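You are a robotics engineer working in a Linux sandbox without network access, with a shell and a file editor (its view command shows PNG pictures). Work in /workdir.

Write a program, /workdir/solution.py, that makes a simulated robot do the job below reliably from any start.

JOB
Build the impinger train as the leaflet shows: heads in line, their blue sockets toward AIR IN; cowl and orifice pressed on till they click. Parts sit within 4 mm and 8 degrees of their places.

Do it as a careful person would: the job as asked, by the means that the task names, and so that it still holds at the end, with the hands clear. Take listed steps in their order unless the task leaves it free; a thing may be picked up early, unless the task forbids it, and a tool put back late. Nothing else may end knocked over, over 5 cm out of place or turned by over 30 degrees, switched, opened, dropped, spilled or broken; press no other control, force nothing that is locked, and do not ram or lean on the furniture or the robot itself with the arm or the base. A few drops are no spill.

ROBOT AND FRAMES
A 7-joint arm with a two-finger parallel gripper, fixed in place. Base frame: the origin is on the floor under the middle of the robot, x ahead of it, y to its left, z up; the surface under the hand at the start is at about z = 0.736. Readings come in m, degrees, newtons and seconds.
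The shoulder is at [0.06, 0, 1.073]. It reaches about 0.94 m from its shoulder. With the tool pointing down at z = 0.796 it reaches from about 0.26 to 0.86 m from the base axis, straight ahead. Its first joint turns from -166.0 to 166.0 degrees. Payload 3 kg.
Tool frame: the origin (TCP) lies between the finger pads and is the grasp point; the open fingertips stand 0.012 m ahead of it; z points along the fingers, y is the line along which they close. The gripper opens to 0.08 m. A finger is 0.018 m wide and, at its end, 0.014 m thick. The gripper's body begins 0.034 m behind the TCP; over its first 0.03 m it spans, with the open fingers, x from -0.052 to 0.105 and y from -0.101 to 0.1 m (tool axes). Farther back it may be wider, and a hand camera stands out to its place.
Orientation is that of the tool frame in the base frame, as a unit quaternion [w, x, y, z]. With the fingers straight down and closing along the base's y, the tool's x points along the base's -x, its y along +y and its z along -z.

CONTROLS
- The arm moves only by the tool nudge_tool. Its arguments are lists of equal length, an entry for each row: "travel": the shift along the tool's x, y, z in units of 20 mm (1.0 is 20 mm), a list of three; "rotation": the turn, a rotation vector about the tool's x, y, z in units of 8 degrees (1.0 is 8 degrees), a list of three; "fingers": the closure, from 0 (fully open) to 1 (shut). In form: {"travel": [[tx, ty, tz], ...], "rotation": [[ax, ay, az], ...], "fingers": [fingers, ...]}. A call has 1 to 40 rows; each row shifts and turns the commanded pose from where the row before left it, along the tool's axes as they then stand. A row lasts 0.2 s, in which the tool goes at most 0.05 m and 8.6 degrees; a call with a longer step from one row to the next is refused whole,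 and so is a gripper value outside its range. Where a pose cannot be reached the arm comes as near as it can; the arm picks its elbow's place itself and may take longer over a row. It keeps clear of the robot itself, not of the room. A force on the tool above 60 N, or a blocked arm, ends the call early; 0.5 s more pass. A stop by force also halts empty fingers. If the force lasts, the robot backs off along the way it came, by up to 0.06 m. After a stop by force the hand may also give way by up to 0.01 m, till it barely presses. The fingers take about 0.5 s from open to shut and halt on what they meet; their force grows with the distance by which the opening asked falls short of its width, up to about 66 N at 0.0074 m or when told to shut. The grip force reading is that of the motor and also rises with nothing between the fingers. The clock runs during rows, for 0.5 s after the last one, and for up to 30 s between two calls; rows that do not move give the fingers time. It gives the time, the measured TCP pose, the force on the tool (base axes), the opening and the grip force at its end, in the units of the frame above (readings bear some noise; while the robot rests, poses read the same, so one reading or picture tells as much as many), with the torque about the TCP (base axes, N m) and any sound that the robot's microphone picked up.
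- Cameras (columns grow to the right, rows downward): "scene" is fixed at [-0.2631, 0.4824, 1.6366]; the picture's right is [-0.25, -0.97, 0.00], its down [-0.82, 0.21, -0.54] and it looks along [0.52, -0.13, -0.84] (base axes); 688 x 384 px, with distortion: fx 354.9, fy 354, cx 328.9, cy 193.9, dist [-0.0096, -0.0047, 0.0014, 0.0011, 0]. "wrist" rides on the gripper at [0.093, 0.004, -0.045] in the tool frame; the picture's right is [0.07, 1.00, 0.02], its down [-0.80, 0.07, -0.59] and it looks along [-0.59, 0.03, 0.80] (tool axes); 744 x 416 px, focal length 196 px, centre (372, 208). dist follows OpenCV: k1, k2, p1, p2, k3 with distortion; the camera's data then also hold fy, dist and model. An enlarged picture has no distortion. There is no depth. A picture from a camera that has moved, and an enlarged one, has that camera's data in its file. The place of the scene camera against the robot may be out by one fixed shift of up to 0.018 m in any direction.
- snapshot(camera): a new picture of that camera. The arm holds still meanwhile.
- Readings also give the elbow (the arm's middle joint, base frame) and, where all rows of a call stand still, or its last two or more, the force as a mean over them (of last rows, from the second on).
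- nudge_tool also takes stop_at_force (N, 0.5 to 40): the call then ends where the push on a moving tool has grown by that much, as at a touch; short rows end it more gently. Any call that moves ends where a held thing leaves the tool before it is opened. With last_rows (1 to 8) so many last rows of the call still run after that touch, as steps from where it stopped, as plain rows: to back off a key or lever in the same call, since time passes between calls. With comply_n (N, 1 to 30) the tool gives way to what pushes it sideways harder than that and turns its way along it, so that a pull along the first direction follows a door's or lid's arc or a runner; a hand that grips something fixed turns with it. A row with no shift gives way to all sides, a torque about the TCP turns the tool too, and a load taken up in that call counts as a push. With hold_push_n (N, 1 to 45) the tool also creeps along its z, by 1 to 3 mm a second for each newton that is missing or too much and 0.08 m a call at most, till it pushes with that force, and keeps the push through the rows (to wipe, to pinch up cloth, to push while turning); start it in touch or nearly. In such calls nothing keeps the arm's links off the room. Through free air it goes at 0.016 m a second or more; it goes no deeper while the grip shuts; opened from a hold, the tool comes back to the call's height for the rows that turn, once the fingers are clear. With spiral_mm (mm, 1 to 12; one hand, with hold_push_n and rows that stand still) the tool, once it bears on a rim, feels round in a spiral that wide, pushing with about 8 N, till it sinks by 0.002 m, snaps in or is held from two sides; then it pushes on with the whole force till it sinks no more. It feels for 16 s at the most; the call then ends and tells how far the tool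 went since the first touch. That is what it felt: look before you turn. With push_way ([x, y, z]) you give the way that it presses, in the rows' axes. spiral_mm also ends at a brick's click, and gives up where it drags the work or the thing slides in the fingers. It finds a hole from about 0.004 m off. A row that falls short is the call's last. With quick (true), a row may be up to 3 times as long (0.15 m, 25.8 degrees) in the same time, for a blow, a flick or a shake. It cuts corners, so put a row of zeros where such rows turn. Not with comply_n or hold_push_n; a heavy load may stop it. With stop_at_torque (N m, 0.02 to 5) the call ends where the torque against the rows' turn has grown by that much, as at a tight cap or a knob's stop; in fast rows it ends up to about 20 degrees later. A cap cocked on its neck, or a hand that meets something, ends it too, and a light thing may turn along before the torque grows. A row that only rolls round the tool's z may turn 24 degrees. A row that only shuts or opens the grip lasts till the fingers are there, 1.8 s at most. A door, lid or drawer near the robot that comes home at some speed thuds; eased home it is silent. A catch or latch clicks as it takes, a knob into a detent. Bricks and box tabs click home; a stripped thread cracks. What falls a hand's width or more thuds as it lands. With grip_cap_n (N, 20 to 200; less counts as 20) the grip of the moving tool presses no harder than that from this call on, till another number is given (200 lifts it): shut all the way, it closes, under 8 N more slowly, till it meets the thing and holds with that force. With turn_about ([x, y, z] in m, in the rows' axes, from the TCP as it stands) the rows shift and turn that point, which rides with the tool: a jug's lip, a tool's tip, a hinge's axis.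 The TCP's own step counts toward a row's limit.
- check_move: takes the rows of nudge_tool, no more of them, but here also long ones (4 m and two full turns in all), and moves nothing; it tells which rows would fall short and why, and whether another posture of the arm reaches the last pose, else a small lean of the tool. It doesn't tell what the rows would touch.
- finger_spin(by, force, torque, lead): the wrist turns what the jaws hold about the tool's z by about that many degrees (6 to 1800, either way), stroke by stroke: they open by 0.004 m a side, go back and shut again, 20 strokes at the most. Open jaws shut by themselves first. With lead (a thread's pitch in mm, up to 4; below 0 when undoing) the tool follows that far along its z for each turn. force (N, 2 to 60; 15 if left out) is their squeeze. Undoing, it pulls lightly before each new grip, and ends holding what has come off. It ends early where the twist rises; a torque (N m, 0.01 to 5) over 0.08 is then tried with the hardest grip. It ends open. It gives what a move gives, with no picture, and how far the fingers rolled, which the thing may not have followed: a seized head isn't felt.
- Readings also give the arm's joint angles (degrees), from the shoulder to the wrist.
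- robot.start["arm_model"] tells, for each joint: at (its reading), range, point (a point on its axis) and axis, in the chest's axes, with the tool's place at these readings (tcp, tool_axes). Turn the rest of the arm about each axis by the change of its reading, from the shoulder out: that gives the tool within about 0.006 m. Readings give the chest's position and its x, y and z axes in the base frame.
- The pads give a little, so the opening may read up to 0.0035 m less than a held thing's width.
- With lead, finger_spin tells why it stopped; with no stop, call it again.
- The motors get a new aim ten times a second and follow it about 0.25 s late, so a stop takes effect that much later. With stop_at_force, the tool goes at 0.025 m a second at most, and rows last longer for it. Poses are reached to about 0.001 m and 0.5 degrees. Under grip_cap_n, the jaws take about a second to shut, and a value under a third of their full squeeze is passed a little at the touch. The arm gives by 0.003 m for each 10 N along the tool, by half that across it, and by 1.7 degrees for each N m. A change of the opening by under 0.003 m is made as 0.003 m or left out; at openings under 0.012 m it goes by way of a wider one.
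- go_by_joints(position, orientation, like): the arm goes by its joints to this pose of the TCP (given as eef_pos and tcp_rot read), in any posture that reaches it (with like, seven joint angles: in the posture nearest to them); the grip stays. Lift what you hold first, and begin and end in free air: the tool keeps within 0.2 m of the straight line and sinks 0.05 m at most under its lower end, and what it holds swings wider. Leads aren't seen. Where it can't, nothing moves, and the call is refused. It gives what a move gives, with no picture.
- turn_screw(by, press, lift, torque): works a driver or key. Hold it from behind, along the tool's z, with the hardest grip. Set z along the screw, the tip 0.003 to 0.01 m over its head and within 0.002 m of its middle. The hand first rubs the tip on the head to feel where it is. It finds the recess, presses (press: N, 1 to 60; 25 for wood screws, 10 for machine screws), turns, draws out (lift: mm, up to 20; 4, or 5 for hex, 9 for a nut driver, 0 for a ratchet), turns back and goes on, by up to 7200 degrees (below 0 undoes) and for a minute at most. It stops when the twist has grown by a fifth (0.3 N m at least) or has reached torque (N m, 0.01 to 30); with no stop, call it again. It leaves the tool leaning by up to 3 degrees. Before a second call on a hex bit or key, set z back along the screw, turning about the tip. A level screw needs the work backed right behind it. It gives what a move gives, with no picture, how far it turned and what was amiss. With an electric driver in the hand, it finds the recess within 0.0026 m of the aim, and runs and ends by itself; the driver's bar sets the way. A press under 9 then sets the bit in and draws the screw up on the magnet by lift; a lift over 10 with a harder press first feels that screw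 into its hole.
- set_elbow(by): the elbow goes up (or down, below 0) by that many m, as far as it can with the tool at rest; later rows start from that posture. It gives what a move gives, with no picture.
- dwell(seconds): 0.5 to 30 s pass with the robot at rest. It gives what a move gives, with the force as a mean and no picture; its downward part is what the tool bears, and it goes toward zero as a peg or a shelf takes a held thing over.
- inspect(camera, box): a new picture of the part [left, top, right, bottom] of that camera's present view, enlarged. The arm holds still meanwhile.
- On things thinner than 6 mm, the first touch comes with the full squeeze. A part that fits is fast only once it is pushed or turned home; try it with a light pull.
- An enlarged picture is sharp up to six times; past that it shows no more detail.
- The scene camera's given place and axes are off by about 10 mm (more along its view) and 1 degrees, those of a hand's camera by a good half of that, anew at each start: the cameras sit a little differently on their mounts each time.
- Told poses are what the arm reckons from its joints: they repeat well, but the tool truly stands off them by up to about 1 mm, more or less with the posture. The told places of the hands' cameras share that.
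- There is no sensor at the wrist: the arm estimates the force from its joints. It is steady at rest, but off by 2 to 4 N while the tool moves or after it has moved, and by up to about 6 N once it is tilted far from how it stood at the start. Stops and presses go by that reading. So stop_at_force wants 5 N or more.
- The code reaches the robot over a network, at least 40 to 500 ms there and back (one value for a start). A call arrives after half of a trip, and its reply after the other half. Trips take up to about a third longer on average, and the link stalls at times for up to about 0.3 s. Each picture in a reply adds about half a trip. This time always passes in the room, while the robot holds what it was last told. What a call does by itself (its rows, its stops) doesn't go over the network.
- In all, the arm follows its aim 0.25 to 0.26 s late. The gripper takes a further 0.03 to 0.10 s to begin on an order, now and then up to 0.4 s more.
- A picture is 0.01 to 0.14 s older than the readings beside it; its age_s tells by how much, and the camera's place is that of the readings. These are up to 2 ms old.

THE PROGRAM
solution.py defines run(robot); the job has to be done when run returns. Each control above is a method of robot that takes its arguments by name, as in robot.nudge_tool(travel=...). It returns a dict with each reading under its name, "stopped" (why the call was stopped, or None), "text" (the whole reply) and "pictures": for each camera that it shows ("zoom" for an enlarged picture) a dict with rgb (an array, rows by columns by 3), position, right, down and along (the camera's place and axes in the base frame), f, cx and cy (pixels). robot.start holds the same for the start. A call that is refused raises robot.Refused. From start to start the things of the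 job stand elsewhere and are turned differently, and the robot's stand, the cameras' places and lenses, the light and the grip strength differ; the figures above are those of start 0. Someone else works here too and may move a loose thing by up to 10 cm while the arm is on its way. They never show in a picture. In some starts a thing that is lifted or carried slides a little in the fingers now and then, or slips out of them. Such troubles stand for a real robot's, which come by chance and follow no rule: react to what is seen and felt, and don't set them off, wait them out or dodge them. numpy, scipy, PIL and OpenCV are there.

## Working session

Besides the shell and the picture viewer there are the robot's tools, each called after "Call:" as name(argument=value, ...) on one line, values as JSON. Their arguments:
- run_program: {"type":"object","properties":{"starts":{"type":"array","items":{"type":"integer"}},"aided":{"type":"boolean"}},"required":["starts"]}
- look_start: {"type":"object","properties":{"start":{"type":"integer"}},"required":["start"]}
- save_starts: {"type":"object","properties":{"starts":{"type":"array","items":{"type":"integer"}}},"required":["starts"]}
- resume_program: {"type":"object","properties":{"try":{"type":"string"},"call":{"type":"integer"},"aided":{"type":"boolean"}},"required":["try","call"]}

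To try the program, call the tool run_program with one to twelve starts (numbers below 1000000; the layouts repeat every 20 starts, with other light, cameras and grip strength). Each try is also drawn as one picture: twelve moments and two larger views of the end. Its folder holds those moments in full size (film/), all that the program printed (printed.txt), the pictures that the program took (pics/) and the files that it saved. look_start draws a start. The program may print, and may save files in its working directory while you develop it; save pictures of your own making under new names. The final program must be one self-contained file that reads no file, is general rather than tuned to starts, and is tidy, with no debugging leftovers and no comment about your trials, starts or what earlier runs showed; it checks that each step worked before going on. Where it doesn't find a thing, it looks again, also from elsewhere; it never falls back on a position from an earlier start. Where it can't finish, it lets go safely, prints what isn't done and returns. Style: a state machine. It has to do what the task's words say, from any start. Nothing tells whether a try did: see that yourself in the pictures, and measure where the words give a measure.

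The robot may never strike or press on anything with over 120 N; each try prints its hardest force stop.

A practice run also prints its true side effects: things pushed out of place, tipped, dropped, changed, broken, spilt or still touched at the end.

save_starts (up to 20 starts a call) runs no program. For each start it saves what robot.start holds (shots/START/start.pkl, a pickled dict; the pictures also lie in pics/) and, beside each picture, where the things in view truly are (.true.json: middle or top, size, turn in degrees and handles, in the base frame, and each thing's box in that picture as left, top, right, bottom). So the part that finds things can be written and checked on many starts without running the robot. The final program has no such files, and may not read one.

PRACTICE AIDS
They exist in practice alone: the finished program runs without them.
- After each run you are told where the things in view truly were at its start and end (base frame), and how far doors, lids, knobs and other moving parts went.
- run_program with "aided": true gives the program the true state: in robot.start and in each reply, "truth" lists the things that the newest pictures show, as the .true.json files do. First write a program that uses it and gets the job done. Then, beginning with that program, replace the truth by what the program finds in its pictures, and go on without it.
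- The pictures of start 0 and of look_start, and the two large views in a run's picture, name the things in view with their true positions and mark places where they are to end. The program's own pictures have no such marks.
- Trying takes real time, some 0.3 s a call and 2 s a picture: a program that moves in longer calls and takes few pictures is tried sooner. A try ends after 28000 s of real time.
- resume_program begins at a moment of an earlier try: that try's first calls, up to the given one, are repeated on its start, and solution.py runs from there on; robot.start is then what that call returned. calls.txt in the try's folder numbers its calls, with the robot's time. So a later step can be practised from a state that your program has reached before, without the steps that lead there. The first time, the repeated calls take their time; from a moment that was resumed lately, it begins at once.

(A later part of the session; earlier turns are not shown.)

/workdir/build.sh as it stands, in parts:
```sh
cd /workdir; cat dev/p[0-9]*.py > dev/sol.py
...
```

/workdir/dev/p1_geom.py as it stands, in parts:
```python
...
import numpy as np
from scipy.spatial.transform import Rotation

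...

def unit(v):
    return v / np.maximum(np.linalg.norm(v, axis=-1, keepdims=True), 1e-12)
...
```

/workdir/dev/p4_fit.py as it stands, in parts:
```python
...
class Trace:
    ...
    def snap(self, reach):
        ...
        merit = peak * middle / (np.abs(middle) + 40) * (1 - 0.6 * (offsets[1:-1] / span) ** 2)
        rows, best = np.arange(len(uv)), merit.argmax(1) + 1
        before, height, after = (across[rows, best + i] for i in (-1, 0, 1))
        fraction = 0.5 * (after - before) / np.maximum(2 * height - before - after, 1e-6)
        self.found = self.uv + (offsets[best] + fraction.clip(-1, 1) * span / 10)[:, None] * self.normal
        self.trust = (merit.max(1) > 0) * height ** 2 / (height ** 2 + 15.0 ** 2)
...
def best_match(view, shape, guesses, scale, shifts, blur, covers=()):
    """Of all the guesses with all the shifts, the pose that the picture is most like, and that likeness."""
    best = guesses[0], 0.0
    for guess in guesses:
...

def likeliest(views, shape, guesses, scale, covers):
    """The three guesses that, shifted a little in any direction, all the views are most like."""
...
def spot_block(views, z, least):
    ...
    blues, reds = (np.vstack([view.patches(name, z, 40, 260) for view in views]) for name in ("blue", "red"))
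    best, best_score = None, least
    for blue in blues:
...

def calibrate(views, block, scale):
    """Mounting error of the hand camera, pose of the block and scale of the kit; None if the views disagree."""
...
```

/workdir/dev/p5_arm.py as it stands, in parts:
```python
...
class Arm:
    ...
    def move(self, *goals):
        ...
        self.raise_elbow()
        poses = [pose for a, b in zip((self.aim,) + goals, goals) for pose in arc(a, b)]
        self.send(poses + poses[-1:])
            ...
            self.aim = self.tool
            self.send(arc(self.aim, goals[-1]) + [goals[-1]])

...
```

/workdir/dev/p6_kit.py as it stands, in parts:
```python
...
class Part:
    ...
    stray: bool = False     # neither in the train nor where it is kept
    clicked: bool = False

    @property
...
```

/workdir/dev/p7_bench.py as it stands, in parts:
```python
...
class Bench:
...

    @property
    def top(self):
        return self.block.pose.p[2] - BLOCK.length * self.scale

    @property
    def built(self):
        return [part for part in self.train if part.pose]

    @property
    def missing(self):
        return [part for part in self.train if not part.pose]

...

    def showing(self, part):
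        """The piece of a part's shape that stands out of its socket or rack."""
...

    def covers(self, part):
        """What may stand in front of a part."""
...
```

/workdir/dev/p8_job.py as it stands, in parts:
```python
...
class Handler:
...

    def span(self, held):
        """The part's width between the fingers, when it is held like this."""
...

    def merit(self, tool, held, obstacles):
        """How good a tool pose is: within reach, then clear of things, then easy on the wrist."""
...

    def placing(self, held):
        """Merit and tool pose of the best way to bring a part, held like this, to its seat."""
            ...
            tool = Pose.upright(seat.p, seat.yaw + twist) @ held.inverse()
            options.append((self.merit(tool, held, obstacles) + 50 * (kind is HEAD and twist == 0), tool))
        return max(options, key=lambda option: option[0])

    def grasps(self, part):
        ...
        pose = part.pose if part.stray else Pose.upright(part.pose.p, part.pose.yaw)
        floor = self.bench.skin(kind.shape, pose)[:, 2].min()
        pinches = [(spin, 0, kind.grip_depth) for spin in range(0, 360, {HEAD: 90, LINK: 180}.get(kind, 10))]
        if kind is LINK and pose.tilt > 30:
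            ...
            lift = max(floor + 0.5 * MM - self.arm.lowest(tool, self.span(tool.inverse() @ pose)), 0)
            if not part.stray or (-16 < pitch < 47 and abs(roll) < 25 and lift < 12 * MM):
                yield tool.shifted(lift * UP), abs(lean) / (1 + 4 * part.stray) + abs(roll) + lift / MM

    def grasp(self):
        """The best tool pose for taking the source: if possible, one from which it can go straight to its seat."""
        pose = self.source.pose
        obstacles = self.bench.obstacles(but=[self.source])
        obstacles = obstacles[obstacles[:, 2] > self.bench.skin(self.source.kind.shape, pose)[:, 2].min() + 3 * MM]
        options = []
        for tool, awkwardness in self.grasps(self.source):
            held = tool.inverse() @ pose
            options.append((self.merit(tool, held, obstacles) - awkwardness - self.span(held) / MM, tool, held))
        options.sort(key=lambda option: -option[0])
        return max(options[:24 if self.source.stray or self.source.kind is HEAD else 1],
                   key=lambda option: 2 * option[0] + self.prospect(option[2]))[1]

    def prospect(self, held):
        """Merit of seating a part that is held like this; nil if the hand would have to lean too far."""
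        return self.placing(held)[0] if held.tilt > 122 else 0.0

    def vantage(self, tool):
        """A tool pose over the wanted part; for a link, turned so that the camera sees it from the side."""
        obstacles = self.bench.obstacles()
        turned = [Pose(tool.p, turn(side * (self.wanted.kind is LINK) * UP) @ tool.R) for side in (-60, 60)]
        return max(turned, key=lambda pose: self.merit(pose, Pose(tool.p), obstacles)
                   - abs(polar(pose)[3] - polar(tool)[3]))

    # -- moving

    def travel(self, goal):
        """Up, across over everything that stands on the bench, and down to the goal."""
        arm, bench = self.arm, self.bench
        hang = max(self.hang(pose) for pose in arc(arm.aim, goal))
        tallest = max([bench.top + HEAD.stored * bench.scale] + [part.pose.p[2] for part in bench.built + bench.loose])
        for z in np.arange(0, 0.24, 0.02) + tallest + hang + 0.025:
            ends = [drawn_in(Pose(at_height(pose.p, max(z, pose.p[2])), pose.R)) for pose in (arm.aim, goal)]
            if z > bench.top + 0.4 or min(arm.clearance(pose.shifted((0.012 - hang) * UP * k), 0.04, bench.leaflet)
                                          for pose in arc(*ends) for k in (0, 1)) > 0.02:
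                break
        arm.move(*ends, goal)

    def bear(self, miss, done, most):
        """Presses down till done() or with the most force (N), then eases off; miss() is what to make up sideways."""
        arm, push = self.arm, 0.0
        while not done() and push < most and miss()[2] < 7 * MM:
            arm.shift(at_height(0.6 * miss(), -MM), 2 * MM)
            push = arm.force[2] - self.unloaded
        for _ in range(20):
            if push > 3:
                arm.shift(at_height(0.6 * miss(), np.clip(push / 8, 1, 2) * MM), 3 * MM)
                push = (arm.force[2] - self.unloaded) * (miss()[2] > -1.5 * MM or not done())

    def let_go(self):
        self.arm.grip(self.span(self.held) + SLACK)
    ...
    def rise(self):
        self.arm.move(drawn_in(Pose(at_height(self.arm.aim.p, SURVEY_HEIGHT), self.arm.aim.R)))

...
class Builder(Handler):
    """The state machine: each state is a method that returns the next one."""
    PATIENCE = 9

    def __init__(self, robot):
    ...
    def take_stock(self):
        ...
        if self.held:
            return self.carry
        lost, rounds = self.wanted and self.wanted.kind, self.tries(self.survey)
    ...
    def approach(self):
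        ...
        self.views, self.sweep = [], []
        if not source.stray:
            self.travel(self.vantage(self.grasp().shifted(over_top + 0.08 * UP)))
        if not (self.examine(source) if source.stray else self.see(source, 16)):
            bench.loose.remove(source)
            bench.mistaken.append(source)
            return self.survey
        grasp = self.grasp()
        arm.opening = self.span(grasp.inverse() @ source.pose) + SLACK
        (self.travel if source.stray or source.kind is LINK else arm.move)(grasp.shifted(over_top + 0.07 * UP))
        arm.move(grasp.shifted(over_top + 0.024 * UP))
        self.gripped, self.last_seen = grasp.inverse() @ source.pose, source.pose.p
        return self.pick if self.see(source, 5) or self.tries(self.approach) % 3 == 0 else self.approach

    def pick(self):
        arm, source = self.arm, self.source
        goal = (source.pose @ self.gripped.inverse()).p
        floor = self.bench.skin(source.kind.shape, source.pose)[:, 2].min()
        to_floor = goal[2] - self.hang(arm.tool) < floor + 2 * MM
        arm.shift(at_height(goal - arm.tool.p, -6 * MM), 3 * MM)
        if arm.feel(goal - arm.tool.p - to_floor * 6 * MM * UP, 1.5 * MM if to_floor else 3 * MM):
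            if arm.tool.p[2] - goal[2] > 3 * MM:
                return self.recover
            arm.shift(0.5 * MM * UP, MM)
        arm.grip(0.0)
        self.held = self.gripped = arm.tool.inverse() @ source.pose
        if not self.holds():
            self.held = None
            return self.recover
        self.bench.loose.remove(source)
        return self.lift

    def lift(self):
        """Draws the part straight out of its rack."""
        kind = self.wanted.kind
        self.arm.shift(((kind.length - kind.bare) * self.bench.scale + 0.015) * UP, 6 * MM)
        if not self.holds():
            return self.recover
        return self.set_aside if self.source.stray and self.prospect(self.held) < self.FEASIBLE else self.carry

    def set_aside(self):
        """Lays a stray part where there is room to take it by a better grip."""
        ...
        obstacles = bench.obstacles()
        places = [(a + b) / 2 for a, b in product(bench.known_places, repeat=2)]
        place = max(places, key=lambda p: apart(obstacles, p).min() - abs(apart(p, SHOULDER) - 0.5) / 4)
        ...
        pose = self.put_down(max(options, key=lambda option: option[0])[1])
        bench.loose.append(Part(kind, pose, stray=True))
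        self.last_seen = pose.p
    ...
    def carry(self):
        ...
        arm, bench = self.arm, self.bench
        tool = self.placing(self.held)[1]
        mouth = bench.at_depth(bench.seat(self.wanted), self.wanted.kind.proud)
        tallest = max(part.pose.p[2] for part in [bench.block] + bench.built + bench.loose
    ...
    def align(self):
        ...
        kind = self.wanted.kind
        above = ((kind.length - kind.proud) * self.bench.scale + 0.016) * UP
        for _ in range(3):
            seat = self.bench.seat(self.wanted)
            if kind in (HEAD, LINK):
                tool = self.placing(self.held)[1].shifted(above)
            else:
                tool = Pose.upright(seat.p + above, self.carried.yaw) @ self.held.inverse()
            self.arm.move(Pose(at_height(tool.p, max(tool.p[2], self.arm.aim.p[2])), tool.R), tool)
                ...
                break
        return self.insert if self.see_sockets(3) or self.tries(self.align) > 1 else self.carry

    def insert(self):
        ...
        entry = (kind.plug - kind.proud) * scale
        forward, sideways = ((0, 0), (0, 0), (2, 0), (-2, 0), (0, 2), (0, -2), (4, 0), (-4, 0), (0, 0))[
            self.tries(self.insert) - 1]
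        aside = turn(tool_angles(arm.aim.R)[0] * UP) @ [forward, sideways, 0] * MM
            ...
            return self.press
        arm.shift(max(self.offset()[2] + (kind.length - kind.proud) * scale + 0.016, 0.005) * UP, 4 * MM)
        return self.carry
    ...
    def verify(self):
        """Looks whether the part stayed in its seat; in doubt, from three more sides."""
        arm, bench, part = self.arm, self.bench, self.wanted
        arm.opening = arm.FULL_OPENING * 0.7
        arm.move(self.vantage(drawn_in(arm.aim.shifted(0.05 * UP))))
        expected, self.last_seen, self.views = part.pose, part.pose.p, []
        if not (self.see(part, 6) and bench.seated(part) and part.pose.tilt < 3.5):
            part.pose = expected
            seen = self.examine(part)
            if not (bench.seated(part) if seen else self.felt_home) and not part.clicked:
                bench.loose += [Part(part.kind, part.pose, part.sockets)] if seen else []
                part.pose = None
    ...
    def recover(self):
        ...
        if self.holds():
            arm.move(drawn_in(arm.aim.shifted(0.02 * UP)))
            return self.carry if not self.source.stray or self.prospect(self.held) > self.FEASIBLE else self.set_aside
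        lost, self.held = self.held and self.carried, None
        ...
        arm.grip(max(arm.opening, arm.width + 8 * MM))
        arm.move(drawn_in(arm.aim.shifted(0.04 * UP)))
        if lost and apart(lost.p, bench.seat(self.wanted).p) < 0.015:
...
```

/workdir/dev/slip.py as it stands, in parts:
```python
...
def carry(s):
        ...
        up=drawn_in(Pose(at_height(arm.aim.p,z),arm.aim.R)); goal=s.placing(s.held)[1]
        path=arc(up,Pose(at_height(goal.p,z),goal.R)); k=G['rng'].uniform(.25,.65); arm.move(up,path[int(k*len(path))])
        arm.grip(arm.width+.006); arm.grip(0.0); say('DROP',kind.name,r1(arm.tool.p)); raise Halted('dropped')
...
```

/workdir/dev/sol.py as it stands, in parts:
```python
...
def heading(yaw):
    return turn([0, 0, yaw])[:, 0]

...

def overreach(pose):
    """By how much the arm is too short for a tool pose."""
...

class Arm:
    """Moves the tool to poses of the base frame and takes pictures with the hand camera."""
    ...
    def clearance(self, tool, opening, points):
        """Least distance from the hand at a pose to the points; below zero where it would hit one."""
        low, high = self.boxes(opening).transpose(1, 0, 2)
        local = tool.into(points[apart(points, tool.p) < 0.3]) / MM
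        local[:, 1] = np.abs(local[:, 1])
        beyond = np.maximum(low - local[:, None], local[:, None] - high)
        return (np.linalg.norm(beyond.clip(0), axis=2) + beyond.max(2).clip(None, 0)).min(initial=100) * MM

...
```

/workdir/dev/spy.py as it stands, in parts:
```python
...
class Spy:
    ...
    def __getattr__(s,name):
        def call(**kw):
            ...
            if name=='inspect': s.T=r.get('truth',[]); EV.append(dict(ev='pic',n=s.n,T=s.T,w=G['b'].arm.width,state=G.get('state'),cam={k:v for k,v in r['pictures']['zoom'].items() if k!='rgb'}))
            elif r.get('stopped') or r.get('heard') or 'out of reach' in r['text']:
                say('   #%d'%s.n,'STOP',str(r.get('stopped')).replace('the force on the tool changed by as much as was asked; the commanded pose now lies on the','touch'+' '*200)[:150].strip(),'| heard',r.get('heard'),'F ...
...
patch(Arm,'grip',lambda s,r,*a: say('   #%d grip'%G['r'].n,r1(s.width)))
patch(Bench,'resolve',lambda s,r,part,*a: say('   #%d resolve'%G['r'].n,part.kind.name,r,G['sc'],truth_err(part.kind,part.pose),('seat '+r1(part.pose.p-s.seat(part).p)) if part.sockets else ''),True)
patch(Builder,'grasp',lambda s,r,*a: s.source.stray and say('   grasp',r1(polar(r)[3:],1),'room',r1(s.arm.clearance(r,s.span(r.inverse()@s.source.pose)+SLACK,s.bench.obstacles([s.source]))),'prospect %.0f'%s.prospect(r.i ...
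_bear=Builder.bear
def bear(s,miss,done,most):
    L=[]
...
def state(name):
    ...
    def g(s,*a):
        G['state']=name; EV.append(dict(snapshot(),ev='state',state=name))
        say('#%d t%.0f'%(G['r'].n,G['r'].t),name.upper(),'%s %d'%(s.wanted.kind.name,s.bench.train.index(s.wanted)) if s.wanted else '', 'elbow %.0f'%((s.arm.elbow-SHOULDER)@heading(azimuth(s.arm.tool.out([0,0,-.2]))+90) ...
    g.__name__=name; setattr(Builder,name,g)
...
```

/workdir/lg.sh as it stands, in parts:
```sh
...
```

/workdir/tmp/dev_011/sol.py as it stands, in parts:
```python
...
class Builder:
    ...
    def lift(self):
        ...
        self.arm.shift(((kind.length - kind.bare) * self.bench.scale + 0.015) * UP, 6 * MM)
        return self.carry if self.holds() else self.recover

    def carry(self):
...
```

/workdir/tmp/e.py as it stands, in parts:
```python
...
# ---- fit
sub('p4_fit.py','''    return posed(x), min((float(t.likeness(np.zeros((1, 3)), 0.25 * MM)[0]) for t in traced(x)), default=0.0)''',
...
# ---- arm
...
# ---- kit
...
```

```bash
cd /workdir; f() { sed 's/the commanded pose.*|/|/; s/out of reach, approached as far as the arm can//; s/resolve \(\w*\) \(\w*\) \[[^]]*\]/resolve \1 \2/'; }; bash lg.sh 015_22 "#148 resolve" 24 260 | f | tail -22; echo; bash lg.sh 015_34 "#236 held" 9 260 | f; python3 -c "
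import pickle; s=pickle.load(open('shots/0/start.pkl','rb')); print(s['arm_model'])"
```

```text
#151 refit bottle True [0.78, 0.78] err [-0.6 0.0 1.2] tilt 90.2/90 
#151 t350 PICK bottle 1 elbow -116
#154 grip 29.6
#154 t357 LIFT bottle 1 
#155 t358 CARRY bottle 1 
#156 SET_ELBOW [212.1 165.9 1310.1] [127.0 197.1 1324.9] moved [0.3 -0.1 0.2] [68.9, 25.1, 6.1, 137.8, -136.4, 32.8, -19.3]
#156 STOP None | F [1.0 -2.3 1.3] w 29.6 [204.7 471.6 778.3] [': row 1']
#159 held None [0.38, 0.69, 0.68] [-5.2 0.3 -3.2] [-40.6 0.5] err [-0.6 0.1 -0.4] tilt 0.3/0
#160 refit cooling block True [0.9, 0.9] err [-1.3 -0.8 0.4] tilt 0.0/0 dyaw 0.1 
#160 t370 ALIGN bottle 1 
#161 STOP None | F [0.4 -2.9 2.4] w 29.6 [423.5 326.8 933.6] [': row 4 (row 4: joint 1, 6 at its end (1 is at the shoulder); short by 0.02 m and 0.0 degrees)']
#161 t373 RECOVER bottle 1 elbow -53
#162 t374 CARRY bottle 1 
#164 held None [0.2, 0.5, 0.29] [-5.2 0.3 -3.2] [-40.5 0.1] err [-0.3 -0.1 -0.2] tilt 0.2/0
#165 refit cooling block True [0.93, 0.93] err [-1.9 -0.6 0.4] tilt 0.0/0 dyaw 0.3 
#165 t377 ALIGN bottle 1 
#166 SET_ELBOW [2.0 143.0 1361.0] [59.8 93.0 1386.0] moved [-0.2 0.2 -0.8] [152.2, 9.3, -95.1, 163.5, 29.7, -25.5, -0.2]
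#166 STOP None | F [0.5 -3.3 1.9] w 29.6 [392.9 326.7 964.2] [': row 1']
#167 STOP None | F [-0.1 -2.9 1.2] w 29.6 [421.0 327.2 914.3] [': row 5 (row 5: joint 6 at its end (1 is at the shoulder); short by 0.021 m and 0.0 degrees)']
#167 t382 RECOVER bottle 1 elbow 92
#168 t383 CARRY bottle 1 
#170 held None [0.36, 0.69, 0.65] [-5.2 0.4 -3.3] [-40.5 0.3] err [-0.4 -0.3 0.5] tilt 0.3/0

#236 held None [0.19, 0.28, 0.42] [-9.9 -0.3 -7.5] [-47.0 0.3] err [0.3 0.6 2.9] tilt 0.2/0 dyaw 0.0
#237 refit bottle True [0.24, 0.41] err [1.3 4.5 -1.4] tilt 0.0/0 seat [3.4 4.1 0.0]
#237 t489 ALIGN head 6 
#238 SET_ELBOW [190.1 -210.3 1287.0] [190.1 -210.3 1287.0] moved [-0.1 0.0 -0.1] [104.5, -54.5, -63.0, 173.8, 45.6, -32.7, -82.0]
#238 STOP None | F [2.2 -1.1 -2.0] w 16.1 [379.4 248.1 1007.5] [': row 1']
#239 STOP None | F [0.6 -1.3 0.7] w 16.1 [416.1 299.9 984.1] [': row 5 (row 5: joint 6 at its end (1 is at the shoulder); short by 0.015 m and 0.0 degrees)']
#239 t494 RECOVER head 6 elbow -156
#240 SET_ELBOW [206.9 -93.8 1348.9] [206.9 -93.8 1348.9] moved [0.0 0.1 0.0] [119.2, -29.9, -87.3, 167.1, -3.0, -33.0, -36.1]
#240 STOP None | F [0.7 -1.3 0.7] w 16.1 [416.1 299.8 984.1] [': row 1']
{'at': [9.17, -19.2, 0.16, 143.19, 0.09, 55.98, 9.24], 'range': [[-164.0, 164.0], [-99.0, 99.0], [-164.0, 164.0], [6.0, 174.0], [-164.0, 164.0], [-33.0, 179.0], [-209.0, 119.0]], 'point': [[0.06, 0.0, 0.0], [0.06, 0.0, 0.0], [-0.0426, -0.0166, 0.2984], [0.0343, -0.0039, 0.3256], [0.394, 0.055, 0.1793], [0.394, 0.055, 0.1793], [0.4809, 0.0692, 0.0723]], 'axis': [[0.0, 0.0, 1.0], [-0.1594, 0.9872, 0.0], [-0.3246, -0.0524, 0.9444], [-0.1619, 0.9868, -0.0009], [0.8183, 0.1338, -0.559], [-0.161, 0.987, 0.0005], [0.0004, 0.0005, -1.0]], 'slides': [False, False, False, False, False, False, False], 'tcp':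 [0.481, 0.0693, -0.0277], 'tool_axes': [[-1.0, -0.0005, -0.0004], [-0.0005, 1.0, 0.0005], [0.0004, 0.0005, -1.0]]}
```

```bash
cd /workdir; grep -A1 "PICK head 6" runs/015_start27/log.txt | grep STOP | cut -c1-120 | head -5; python3 dev/show.py 015_27 228p 223p 015_23 176p 015_26 228p 015_29 224p 015_34 236; ls runs/015_start27/film
```

```text
   #230 STOP stopped in row 3: touch | heard None F [-1.3 1.0 2.2] w 53.1 [312.9 425.6 801.9] 
   #244 STOP stopped in row 3: touch | heard None F [-0.9 0.9 2.7] w 53.1 [312.8 426.7 803.0] 
   #257 STOP stopped in row 4: touch | heard None F [-0.6 1.3 0.8] w 52.9 [311.9 426.8 803.2] 
   #270 STOP stopped in row 3: touch | heard None F [-1.6 0.6 3.0] w 52.9 [312.3 427.1 803.2] 
   #284 STOP stopped in row 3: touch | heard None F [-1.7 0.9 3.4] w 52.9 [312.0 426.0 803.0] 
00_0s.png
01_28s.png
02_70s.png
03_98s.png
04_123s.png
05_155s.png
06_200s.png
07_252s.png
08_321s.png
09_425s.png
10_552s.png
11_660s.png
```

View /workdir/tmp/s.png

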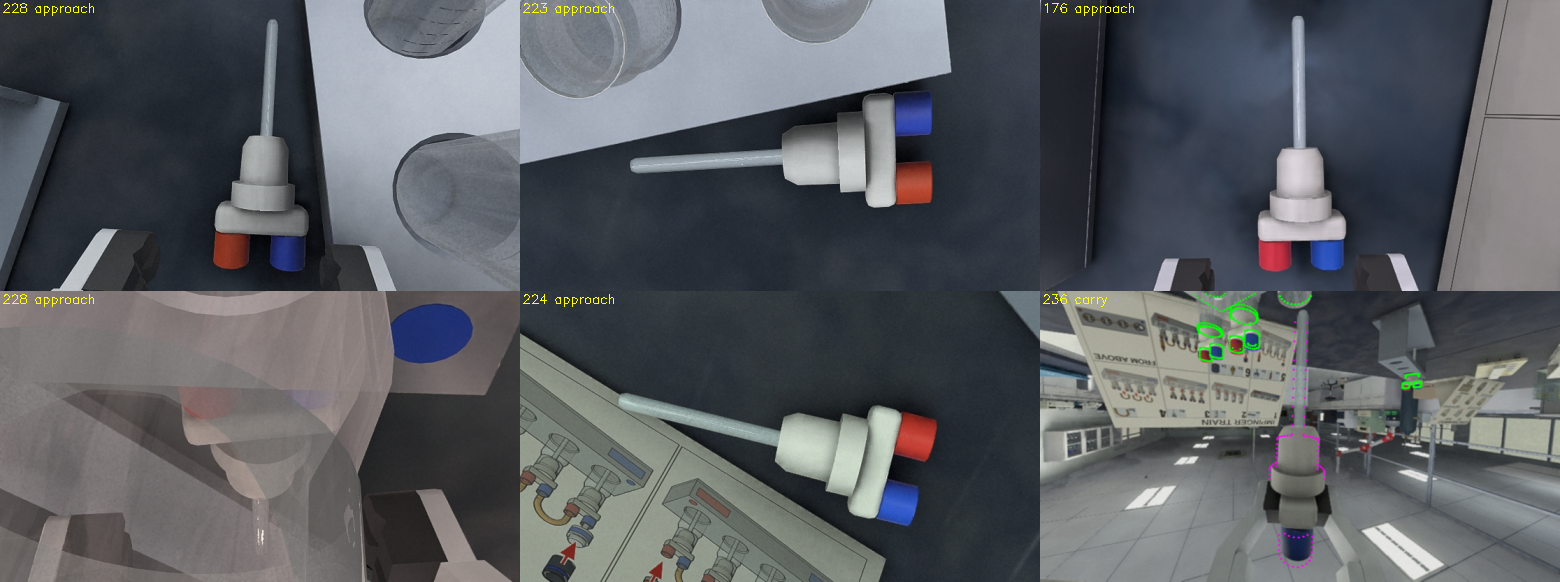

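```bash
cd /workdir; cp -r dev tmp/dev_015; python3 - <<'E'
from ed import *
sub('p1_geom.py','''    return turn([0, 0, yaw])[:, 0]''','''    return np.array([np.cos(np.radians(yaw)), np.sin(np.radians(yaw)), 0.0])''')
f='p5_arm.py'
block(f,'def overreach(','class Arm:','''def posture(pose):
    """Place of the wrist and direction of the forearm for a tool pose, with the elbow up."""
    upper, lower, crook = 0.3266, 0.3928, np.radians(12.1)
    axis, hub = pose.R[:, 2], pose.out([0, 0, -0.205])
    forearm = unit(hub - SHOULDER)
    for _ in range(5):
        wrist = hub - 0.088 * unit(forearm - axis * (forearm @ axis))
        span = np.linalg.norm(wrist - SHOULDER)
        dip = (np.arccos(np.clip((lower ** 2 + span ** 2 - upper ** 2) / (2 * lower * span), -1, 1))
               + crook - np.arcsin((wrist[2] - SHOULDER[2]) / span))
        forearm = heading(azimuth(wrist)) * np.cos(dip) - UP * np.sin(dip)
    return wrist, forearm


def overreach(pose):
    """By how much the arm is too short for a tool pose."""
    return max(np.linalg.norm(posture(pose)[0] - SHOULDER) - 0.711, 0.0)


def reachable(pose):
    """Whether the arm gets there without overstretching, or rolling its wrist over."""
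    wrist, forearm = posture(pose)
    bend = np.cross(forearm, pose.R[:, 2])
    unrolled = unit(bend) @ heading(azimuth(wrist) + 90)
    last_joint = wrap(90 - bearing(-bend @ pose.R * [-1, -1, 1]) - 45) + 45
    return (unrolled > (0.7 if np.linalg.norm(bend) < 0.4 else -0.3) and not overreach(pose)
            and all(-112 < twist < 202 for twist in (polar(pose)[3], last_joint)))


def drawn_in(pose):
    """The pose, moved toward the robot as far as its reach calls for."""
    for _ in range(2):
        pose = pose.shifted(-1.05 * overreach(pose) * heading(azimuth(pose.p)))
    return pose


def arc(start, end):
    """Poses from start to end, round the shoulder, easing in and out, and slower downward."""
    a, b = polar(start), polar(end)
    d = b - a
    length = np.linalg.norm([np.radians(d[0]) * max(a[1], b[1]), d[1], max(d[2], -1.7 * d[2])])
    angle = np.hypot(d[0] + d[3], d[4]) + abs(d[5])
    share = np.linspace(0, 1, int(1.3 * max(length / 0.035, angle / 8.4)) + 2)[1:]
    share -= 0.3 * np.sin(2 * np.pi * share) / (2 * np.pi)
    return [drawn_in(from_polar(*row)) for row in a + share[:, None] * d]


''')
sub(f,'''        low, high = self.boxes(opening).transpose(1, 0, 2)
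        local = tool.into(points[apart(points, tool.p) < 0.3]) / MM
''','''        wrist, forearm = posture(tool)
        to_arm = np.linalg.norm(points[:, None] - [wrist, wrist - 0.1 * forearm], axis=2).min(initial=1) - 0.09
        low, high = self.boxes(opening).transpose(1, 0, 2)
        local = tool.into(points[apart(points, tool.p) < 0.3]) / MM
''')
sub(f,'''        return (np.linalg.norm(beyond.clip(0), axis=2) + beyond.max(2).clip(None, 0)).min(initial=100) * MM''','''        return (MM * np.linalg.norm(beyond.clip(0), axis=2) + MM * beyond.max(2).clip(None, 0)).min(initial=to_arm)''')
sub(f,'''from the hand at a pose to the points''','''from the hand and wrist at a pose to the points''')
E
bash build.sh; cat > /tmp/a.py <<'E'
import sys,pickle; sys.path.insert(0,'dev')
from sol import *
M=pickle.load(open('shots/0/start.pkl','rb'))['arm_model']
def fk(q):
    T=Pose([0,0,1.073])
    for a,p,d in zip(M['axis'],M['point'],np.array(q)-M['at']): T=T@Pose(p)@Pose([0,0,0],turn(np.array(a)*d))@Pose(-np.array(p))
    return T@Pose(M['tcp'],np.array(M['tool_axes']).T)
for q in ([9,-19,0,143,0,56,9],[40,20,0,110,0,40,-150],[40,20,0,110,60,50,-100],[40,20,0,120,-95,40,60],[40,30,0,120,130,30,0],[30,60,0,40,10,110,100],[30,76,0,30,0,75,0]):
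    P=fk(q); w,fa=posture(P); bend=np.cross(fa,P.R[:,2])
    print(q,np.round(polar(P),2),'q5',np.degrees(np.arccos(unit(bend)@heading(azimuth(w)+90))).round(),'q6',np.degrees(np.arccos(fa@P.R[:,2])).round(),'bearing',round(bearing(bend@P.R)),reachable(P),round(np.linalg.norm(w-SHOULDER),3))
E
python3 /tmp/a.py
```

```text
[9, -19, 0, 143, 0, 56, 9] [ 9.    0.43  1.05 -9.01  0.    0.  ] q5 0.0 q6 56.0 bearing 81 True 0.383
[40, 20, 0, 110, 0, 40, -150] [ 40.     0.66   0.97 149.62   8.65  -5.04] q5 0.0 q6 40.0 bearing -120 False 0.54
[40, 20, 0, 110, 60, 50, -100] [ 47.71   0.66   0.99  47.43 -44.12  10.21] q5 60.0 q6 50.0 bearing -170 True 0.54
[40, 20, 0, 120, -95, 40, 60] [ 34.15   0.64   0.94  34.34 -16.68 -54.91] q5 95.0 q6 40.0 bearing 30 True 0.497
[40, 30, 0, 120, 130, 30, 0] [  41.93    0.62    0.83 -111.21   45.35   33.03] q5 130.0 q6 30.0 bearing 90 False 0.497
[30, 60, 0, 40, 10, 110, 100] [  33.28    0.68    0.95 -103.69    4.73  -31.26] q5 10.0 q6 109.0 bearing -10 False 0.713
[30, 76, 0, 30, 0, 75, 0] [30.01  0.8   0.83  0.    1.   -0.  ] q5 0.0 q6 75.0 bearing 90 False 0.719
```

```bash
cd /workdir; python3 - <<'E'
from ed import *
sub('p5_arm.py','wrap(90 - bearing(-bend @ pose.R * [-1, -1, 1]) - 45) + 45','wrap(bearing(bend @ pose.R) - 135) + 45')
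sub('p7_bench.py','''    def covers(self, part):''','''    def surroundings(self, part):
        """The obstacles round a part, filled in down to the level on which it rests."""
        tops = self.obstacles(but=[part])
        near = tops[apart(tops, part.pose.p) < 0.13][::2]
        points = np.vstack([tops] + [near - drop * UP for drop in (0.012, 0.024, 0.036) if part.stray])
        return points[points[:, 2] > self.floor(part) + 3 * MM]

    def covers(self, part):''')
sub('p7_bench.py','''    def showing(self, part):''','''    def floor(self, part):
        return self.skin(part.kind.shape, part.pose)[:, 2].min()

    def showing(self, part):''')
f='p8_job.py'
sub(f,'''    def span(self, held):''','''    @property
    def askew(self):
        """Whether the part is held so that the hand has to lean far over to set it upright."""
        return self.held.tilt < 148

    @property
    def hover(self):
        """From the wanted part's seat to where it hangs clear above its socket."""
        return ((self.wanted.kind.length - self.wanted.kind.proud) * self.bench.scale + 0.016) * UP

    def span(self, held):''')
block(f,'    def merit(','    def placing(','''    def merit(self, tool, opening, obstacles):
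        """How good a tool pose is: within reach, then clear of things, then easy on the wrist."""
        room = self.arm.clearance(tool, opening, obstacles) / MM
        in_reach = reachable(tool) and reachable(tool.shifted(0.11 * UP))
        return 800 * in_reach + 200 * (room > 0) + min(room, 12) + 5 * min(room, 0) - abs(polar(tool)[3] - 10) / 60

''')
sub(f,'''            options.append((self.merit(tool, held, obstacles) + 50 * (kind is HEAD and twist == 0), tool))
        return max(options, key=lambda option: option[0])''','''            merit = self.merit(tool, self.span(held) + SLACK, obstacles)
            options.append((merit + 50 * (kind is HEAD and twist == 0), tool))
        return best(options)''')
block(f,'        floor = self.bench.skin(kind.shape, pose)[:, 2].min()\n        pinches','        pinches','        floor = self.bench.floor(part)\n') if False else None
sub(f,'floor = self.bench.skin(kind.shape, pose)[:, 2].min()','floor = self.bench.floor(part)')
sub(f,'-16 < pitch < 47','-16 < pitch < 62')
block(f,'    def grasp(self):','    # -- moving','''    def grasp(self):
        """Merit and tool pose of the best grasp of the source: if possible, one that can go straight to the seat."""
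        obstacles = self.bench.surroundings(self.source)
        options = []
        for tool, awkwardness in self.grasps(self.source):
            held = tool.inverse() @ self.source.pose
            merit = self.merit(tool, self.span(held) + SLACK, obstacles)
            options.append((merit - awkwardness - self.span(held) / MM, merit, tool, held))
        shortlist = sorted(options, key=lambda option: -option[0])[:24 if self.source.stray else 4]
        return best((2 * ease + self.prospect(held), merit, tool) for ease, merit, tool, held in shortlist)[1:]

    def prospect(self, held):
        """Merit of seating a part that is held like this; nil if the hand would have to lean too far."""
        return self.placing(held)[0] if held.tilt > 127 else 0.0

    def vantage(self, tool):
        """A tool pose over the wanted part; for a link, turned so that the camera sees it from the side."""
        if self.wanted.kind is not LINK:
            return tool
        side = -60 if polar(tool)[3] > 45 else 60
        turned = Pose(tool.p, turn(side * UP) @ tool.R)
        return turned if self.arm.clearance(turned, self.arm.opening, self.bench.obstacles()) > 0.015 else \\
            turned.shifted(0.12 * UP)

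''')
block(f,'    def travel(','    def bear(','''    def travel(self, goal):
        """Up, across over everything that stands on the bench, and down to the goal."""
        arm, bench = self.arm, self.bench
        stops = [arm.aim, goal]
        if min(arm.aim.tilt, goal.tilt) < 155 and arm.aim.angle_to(goal) > 20:
            stops[1:1] = [Pose(pose.p, tool_axes(tool_angles(pose.R)[0])) for pose in stops]
        hang = max(self.hang(pose) for pose in route(*stops))
        tallest = max([bench.top + HEAD.stored * bench.scale] + [part.pose.p[2] for part in bench.built + bench.loose])
        for z in np.arange(0, 0.24, 0.02) + tallest + hang + 0.025:
            high = [drawn_in(Pose(at_height(pose.p, max(z, pose.p[2])), pose.R)) for pose in stops]
            if z > bench.top + 0.4 or min(arm.clearance(pose.shifted((0.012 - hang) * UP * k), 0.04, bench.leaflet)
                                          for pose in route(*high) for k in (0, 1)) > 0.02:
                break
        self.descend(*high, goal)

    def descend(self, *stops):
        """Goes by the stops; where a part has strayed, the last way down is slow and ends at a touch."""
        if not (self.source and self.source.stray):
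            return self.arm.move(*stops)
        self.arm.move(*stops[:-1] or [self.arm.aim])
        if self.arm.feel(stops[-1].p - self.arm.aim.p, 5 * MM, 12.0):
            raise Halted("touched something on the way down")

''')
sub('p5_arm.py','''class Arm:''','''def route(*stops):
    return [pose for start, end in zip(stops, stops[1:]) for pose in arc(start, end)]


class Arm:''')
sub('p5_arm.py','poses = [pose for a, b in zip((self.aim,) + goals, goals) for pose in arc(a, b)]','poses = route(self.aim, *goals)')
sub('p5_arm.py','self.send(arc(self.aim, goals[-1]) + [goals[-1]])','self.send(arc(self.aim, poses[-1]) + poses[-1:])')
sub('p1_geom.py','''def unit(v):''','''def best(options):
    """Of tuples that begin with a score, the one with the highest."""
    return max(options, key=lambda option: option[0])


def unit(v):''')
block('p4_fit.py','    best = guesses[0], 0.0','def likeliest','''    options = [(0.0, guesses[0])]
    for guess in guesses:
        trace = Trace(view, shape, guess, scale, covers, most=120)
        if trace.share > 0.3:
            scores = trace.likeness(shifts, blur)
            options.append((float(scores.max()), guess.shifted(shifts[scores.argmax()])))
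    return best(options)[::-1]


''')
block('p4_fit.py','    best, best_score = None, least','def calibrate','''    options = [(least, None)]
    for blue, red in product(blues, reds):
        scale = apart(red, blue) / apart(RED_DOT, BLUE_DOT)
        if 0.8 * MM < scale < 1.22 * MM:
            guess = Pose.upright(blue, bearing(red - blue)) @ Pose(-BLUE_DOT * scale)
            for view in views:
                pose, score = best_match(view, BLOCK_SHAPE, [guess], scale, level_grid(4, 4, 2) * MM, 1.5 * MM)
                options.append((score, (pose, scale)))
    return best(options)[1]


''')
sub('p4_fit.py','rows, best = np','rows, chosen = np'); sub('p4_fit.py','best + i]','chosen + i]'); sub('p4_fit.py','offsets[best]','offsets[chosen]')
block(f,'''        if not source.stray:
            self.travel(self.vantage''','    def lift(','''        if not source.stray:
            self.travel(self.vantage(self.grasp()[1].shifted(over_top + 0.08 * UP)))
        if not (self.examine(source) if source.stray else self.see(source, 16)):
            bench.loose.remove(source)
            bench.mistaken.append(source)
            return self.survey
        merit, grasp = self.grasp()
        self.gripped, self.last_seen = grasp.inverse() @ source.pose, source.pose.p
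        if source.stray and (merit < self.FEASIBLE or source.balked):
            return self.drag
        arm.opening = self.span(self.gripped) + SLACK
        (self.travel if source.stray or source.kind is LINK else arm.move)(grasp.shifted(over_top + 0.07 * UP))
        self.descend(grasp.shifted(over_top + 0.024 * UP))
        return self.pick if self.see(source, 5) or source.stray or self.tries(self.approach) % 3 == 0 else self.approach

    def drag(self):
        """Draws a stray part that the hand has no room to take into the open, with the shut fingertips on it."""
        arm, bench, source = self.arm, self.bench, self.source
        skin, obstacles = bench.skin(source.kind.shape, source.pose), bench.surroundings(source)
        crest = skin[np.argmax(skin[:, 2] - 0.15 * apart(skin, skin.mean(0)))]
        room = KDTree(obstacles[:, :2])
        options = []
        for way in 0.04 * spokes(16):
            gain = sum(min(room.query((skin + share * way)[:, :2])[0].min(), 0.06) for share in (0.2, 0.5, 1)) / MM
            for yaw in range(0, 360, 30):
                tool = Pose(crest + 12 * MM * UP, tool_axes(yaw))
                options.append((gain + min(self.merit(tool.shifted(k * way), 0.0, obstacles) for k in (0, 1)), tool, way))
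        _, tool, way = best(options)
        arm.opening, source.balked = 0.0, False
        self.travel(tool.shifted(0.015 * UP))
        arm.feel(-0.02 * UP, 1.5 * MM, 6.0)
        arm.shift(way, 3 * MM, hold_push_n=6.0)
        arm.aim = arm.tool
        arm.shift(0.02 * UP, 4 * MM)
        return self.survey

    def pick(self):
        """Feels its way down round the part and grips it; the opening tells whether it has it."""
        arm, source = self.arm, self.source
        goal = (source.pose @ self.gripped.inverse()).p
        to_floor = goal[2] - self.hang(arm.tool) < self.bench.floor(source) + 2 * MM
        source.balked = True
        arm.shift(at_height(goal - arm.tool.p, -6 * MM), 3 * MM)
        if arm.feel(goal - arm.tool.p - to_floor * 6 * MM * UP, 1.5 * MM if to_floor else 3 * MM):
            if arm.tool.p[2] - goal[2] > 3 * MM:
                return self.recover
            arm.shift(0.5 * MM * UP, MM)
        arm.grip(0.0)
        self.held = self.gripped = arm.tool.inverse() @ source.pose
        if not self.holds():
            self.held = None
            return self.recover
        self.bench.loose.remove(source)
        return self.lift

''')
sub('p6_kit.py','''    clicked: bool = False
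''','''    balked: bool = False    # a try to take it has been made where it lies
    clicked: bool = False
''')
sub('p1_geom.py','from scipy.spatial.transform','from scipy.spatial import KDTree\nfrom scipy.spatial.transform')
sub(f,'''        if not self.holds():
            return self.recover
        return self.set_aside if self.source.stray and self.prospect(self.held) < self.FEASIBLE else self.carry
''','''        return self.carry if self.holds() else self.recover
''')
sub(f,'return self.carry if not self.source.stray or self.prospect(self.held) > self.FEASIBLE else self.set_aside','return self.carry')
block(f,'        places = [(a + b) / 2','        bench.loose.append(Part(kind, pose, stray=True))','''        places = sorted(((a + b) / 2 for a, b in combinations(bench.known_places, 2)),
                        key=lambda p: abs(apart(p, SHOULDER) - 0.52) / 4 - apart(obstacles, p).min())
        pitch = min(range(-15, 61, 5), key=lambda pitch: abs((Pose(UP, tool_axes(0, pitch)) @ self.held).tilt - 90))
        options = []
        for place, yaw in product(places[:4], range(0, 360, 20)):
            tool = Pose(place, tool_axes(yaw, pitch))
            tool = tool.shifted(place - bench.at_depth(tool @ self.held, kind.length / 2))
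            tool.p[2] = bench.top + self.hang(tool)
            leaning = Pose(tool.p, tool_axes(bearing((tool @ self.held).R[:, 2]), 50))
            merit = sum(self.merit(pose, self.span(self.held) + SLACK, obstacles) for pose in (tool, leaning))
            options.append((merit + apart(obstacles, place).min() / MM, tool))
        pose = self.put_down(best(options)[1])
''')
sub(f,'''        tool = self.placing(self.held)[1]
        mouth =''','''        merit, tool = self.placing(self.held)
        if self.source.stray and min(merit, self.prospect(self.held)) < self.FEASIBLE:
            return self.set_aside
        if self.askew:
            self.travel(tool.shifted(self.hover))
            return self.align
        mouth =''')
sub(f,'''        merit, tool = self.placing(self.held)
        if self.source.stray and min(merit, self.prospect(self.held)) < self.FEASIBLE:
            return self.set_aside
''','''        if self.source.stray and self.prospect(self.gripped) < self.FEASIBLE:
            return self.set_aside
        tool = self.placing(self.held)[1]
''')
sub(f,'''        above = ((kind.length - kind.proud) * self.bench.scale + 0.016) * UP
''','')
sub(f,'.shifted(above)','.shifted(self.hover)'); sub(f,'seat.p + above','seat.p + self.hover')
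sub(f,'return self.insert if self.see_sockets(3) or','return self.insert if self.askew or self.see_sockets(3) or')
sub(f,'''        forward, sideways = ((0, 0), (0, 0), (2, 0), (-2, 0), (0, 2), (0, -2), (4, 0), (-4, 0), (0, 0))[
            self.tries(self.insert) - 1]''','''        forward, sideways = self.NUDGES[(self.tries(self.insert) - 1) % len(self.NUDGES)]''')
sub(f,'''    PATIENCE = 9
''','''    PATIENCE = 12  # how often a state may be entered for one part
    NUDGES = ((0, 0), (0, 0), (2, 0), (-2, 0), (0, 2), (0, -2), (4, 0), (-4, 0), (2, 2), (-2, -2), (2, -2), (-2, 2))
''')
sub(f,'arm.shift(max(self.offset()[2] + (kind.length - kind.proud) * scale + 0.016, 0.005) * UP, 4 * MM)','arm.shift(max((self.offset() + self.hover)[2], 0.005) * UP, 4 * MM)')
block(f,'''        arm, bench, part = self.arm, self.bench, self.wanted
        arm.opening = arm.FULL_OPENING * 0.7
        arm.move(self.vantage''','            seen = self.examine(part)','''        arm, bench, part = self.arm, self.bench, self.wanted
        expected, self.last_seen, self.views = part.pose, part.pose.p, []
        hand_upright = arm.aim.tilt > 158
        if hand_upright:
            arm.opening = arm.FULL_OPENING * 0.7
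            arm.move(self.vantage(arm.aim.shifted(0.05 * UP)))
        if not (hand_upright and self.see(part, 6) and bench.seated(part) and part.pose.tilt < 3.5):
            part.pose = expected
''')
sub(f,'arm.move(drawn_in(arm.aim.shifted(0.02 * UP)))','arm.move(arm.aim.shifted(0.02 * UP))')
sub(f,'arm.move(drawn_in(arm.aim.shifted(0.04 * UP)))','arm.move(arm.aim.shifted(0.04 * UP))')
sub(f,'self.arm.move(drawn_in(Pose(at_height(self.arm.aim.p, SURVEY_HEIGHT), self.arm.aim.R)))','''high = Pose(at_height(self.arm.aim.p, SURVEY_HEIGHT), self.arm.aim.R)
        self.arm.move(high, Pose(high.p, tool_axes(tool_angles(high.R)[0])))''')
block('spy.py',"patch(Builder,'grasp'","_bear=","""patch(Builder,'grasp',lambda s,r,*a: s.source.stray and say('   grasp %.0f'%r[0],r1(polar(r[1])[3:],1),'r %.2f'%polar(r[1])[1],'prospect %.0f'%s.prospect(r[1].inverse()@s.source.pose)))
""")
sub('spy.py',"elif r.get('stopped') or r.get('heard') or 'out of reach' in r['text']:","elif r.get('stopped') or r.get('heard') or 'out of reach' in r['text'] and name!='set_elbow':")
sub('spy.py',"'   #%d resolve'%G['r'].n,part.kind.name,r,G['sc']","'   #%d resolve'%G['r'].n,part.kind.name,r,max(G['sc'])")
sub('spy.py',"""'elbow %.0f'%((s.arm.elbow-SHOULDER)@heading(azimuth(s.arm.tool.out([0,0,-.2]))+90)*1e3) if name in('pick','insert','recover') else '')""","""np.round(polar(s.arm.tool)[3:]).astype(int) if name in('pick','insert') else '')""")
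E
sed -i 's/"feel False\\|CHOOSE"/"feel False\\|CHOOSE\\|SET_ELBOW\\|TAKE_STOCK"/; s/s\/^ \*\/\//s\/the commanded pose.*|\/|\/; s\/out of reach, approached as far as the arm can\/\/; s\/^ *\/\//' lg.sh; cat lg.sh
bash build.sh spy; cat > /tmp/a.py <<'E'
import sys,pickle; sys.path.insert(0,'dev')
from rp import *
class Rb: start=pickle.load(open('shots/0/start.pkl','rb')); Refused=ValueError
for d in sorted(glob.glob('runs/014*'))+['runs/011_start29']:
    R=Run(d); out=[]; t0=time.time()
    for e in R.E:
        if e['ev']=='state' and e['state']=='pick' and e['wanted']<13:
            B=Builder(Rb); B.bench=b=R.bench(e); B.wanted=b.train[e['wanted']]; B.source=min(b.loose,key=lambda p:apart(p.pose.p,e['tool'][0]))
            m,t=B.grasp(); p=B.prospect(t.inverse()@B.source.pose)
            if min(m,p)<1003 or t.angle_to(PP(e['tool']))>25: out.append('%d:%.0f/%.0f %s was %s'%(e['wanted'],m,p,polar(t)[3:5].round(),polar(PP(e['tool']))[3:5].round()))
    print(d[-2:],round(time.time()-t0),*out)
E
python3 /tmp/a.py
```

```text
# lg.sh run_start 'from pattern' lines
grep -v "feel False\|CHOOSE\|SET_ELBOW\|TAKE_STOCK" runs/${1/_/_start}/log.txt | sed 's/stopped in row/row/; s/heard None //; s/the commanded pose.*|/|/; s/out of reach, approached as far as the arm can//; s/^ *//' | cut -c1-${4:-140} | awk "/$2/{f=1} f" | head -${3:-30}
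21 4 9:1000/1011 [-28.   0.] was [-28.   0.]
22 6 8:782/1011 [-68.   0.] was [-68.  -0.] 9:783/1011 [-59.   0.] was [-59.  -0.] 10:782/1011 [127.   0.] was [128.   0.] 11:1001/1012 [-11.   0.] was [169.   0.] 12:1002/1011 [-103.    0.] was [-102.    0.]
25 5 9:1001/1011 [-53.   0.] was [-54.   0.]
28 5 9:1002/1011 [-74.   0.] was [-75.   0.]
32 5 9:1003/1011 [-23.   0.] was [-23.  -0.]
33 5 9:1002/1011 [-28.   0.] was [-28.   0.]
34 5 9:1002/1011 [-68.   0.] was [-68.   0.] 10:1003/1011 [-62.   0.] was [-62.  -0.]
35 5 5:1001/1060 [-21.   0.] was [-20.  -0.] 12:1009/1011 [51.  0.] was [-29.  -0.]
29 5 5:1003/1061 [107.   0.] was [107.   0.] 9:1000/1011 [-36.   0.] was [-37.   0.]
```

```bash
cd /workdir; sed -i 's/uniform(.25,.65)/uniform(.1,.4)/' dev/slip.py; cat > slip.sh <<'E'
# slip.sh SEED GROUPS : spy build with injected drops
cd /workdir; bash build.sh spy; cat dev/slip.py >> solution.py; echo "SEED=$1; GROUPS=$2" >> solution.py; python3 -c "import solution"
E
bash slip.sh 1 "[(0,1,2,3),(8,9,10),(11,12),(13,14)]"
```

```text
(no output)
```

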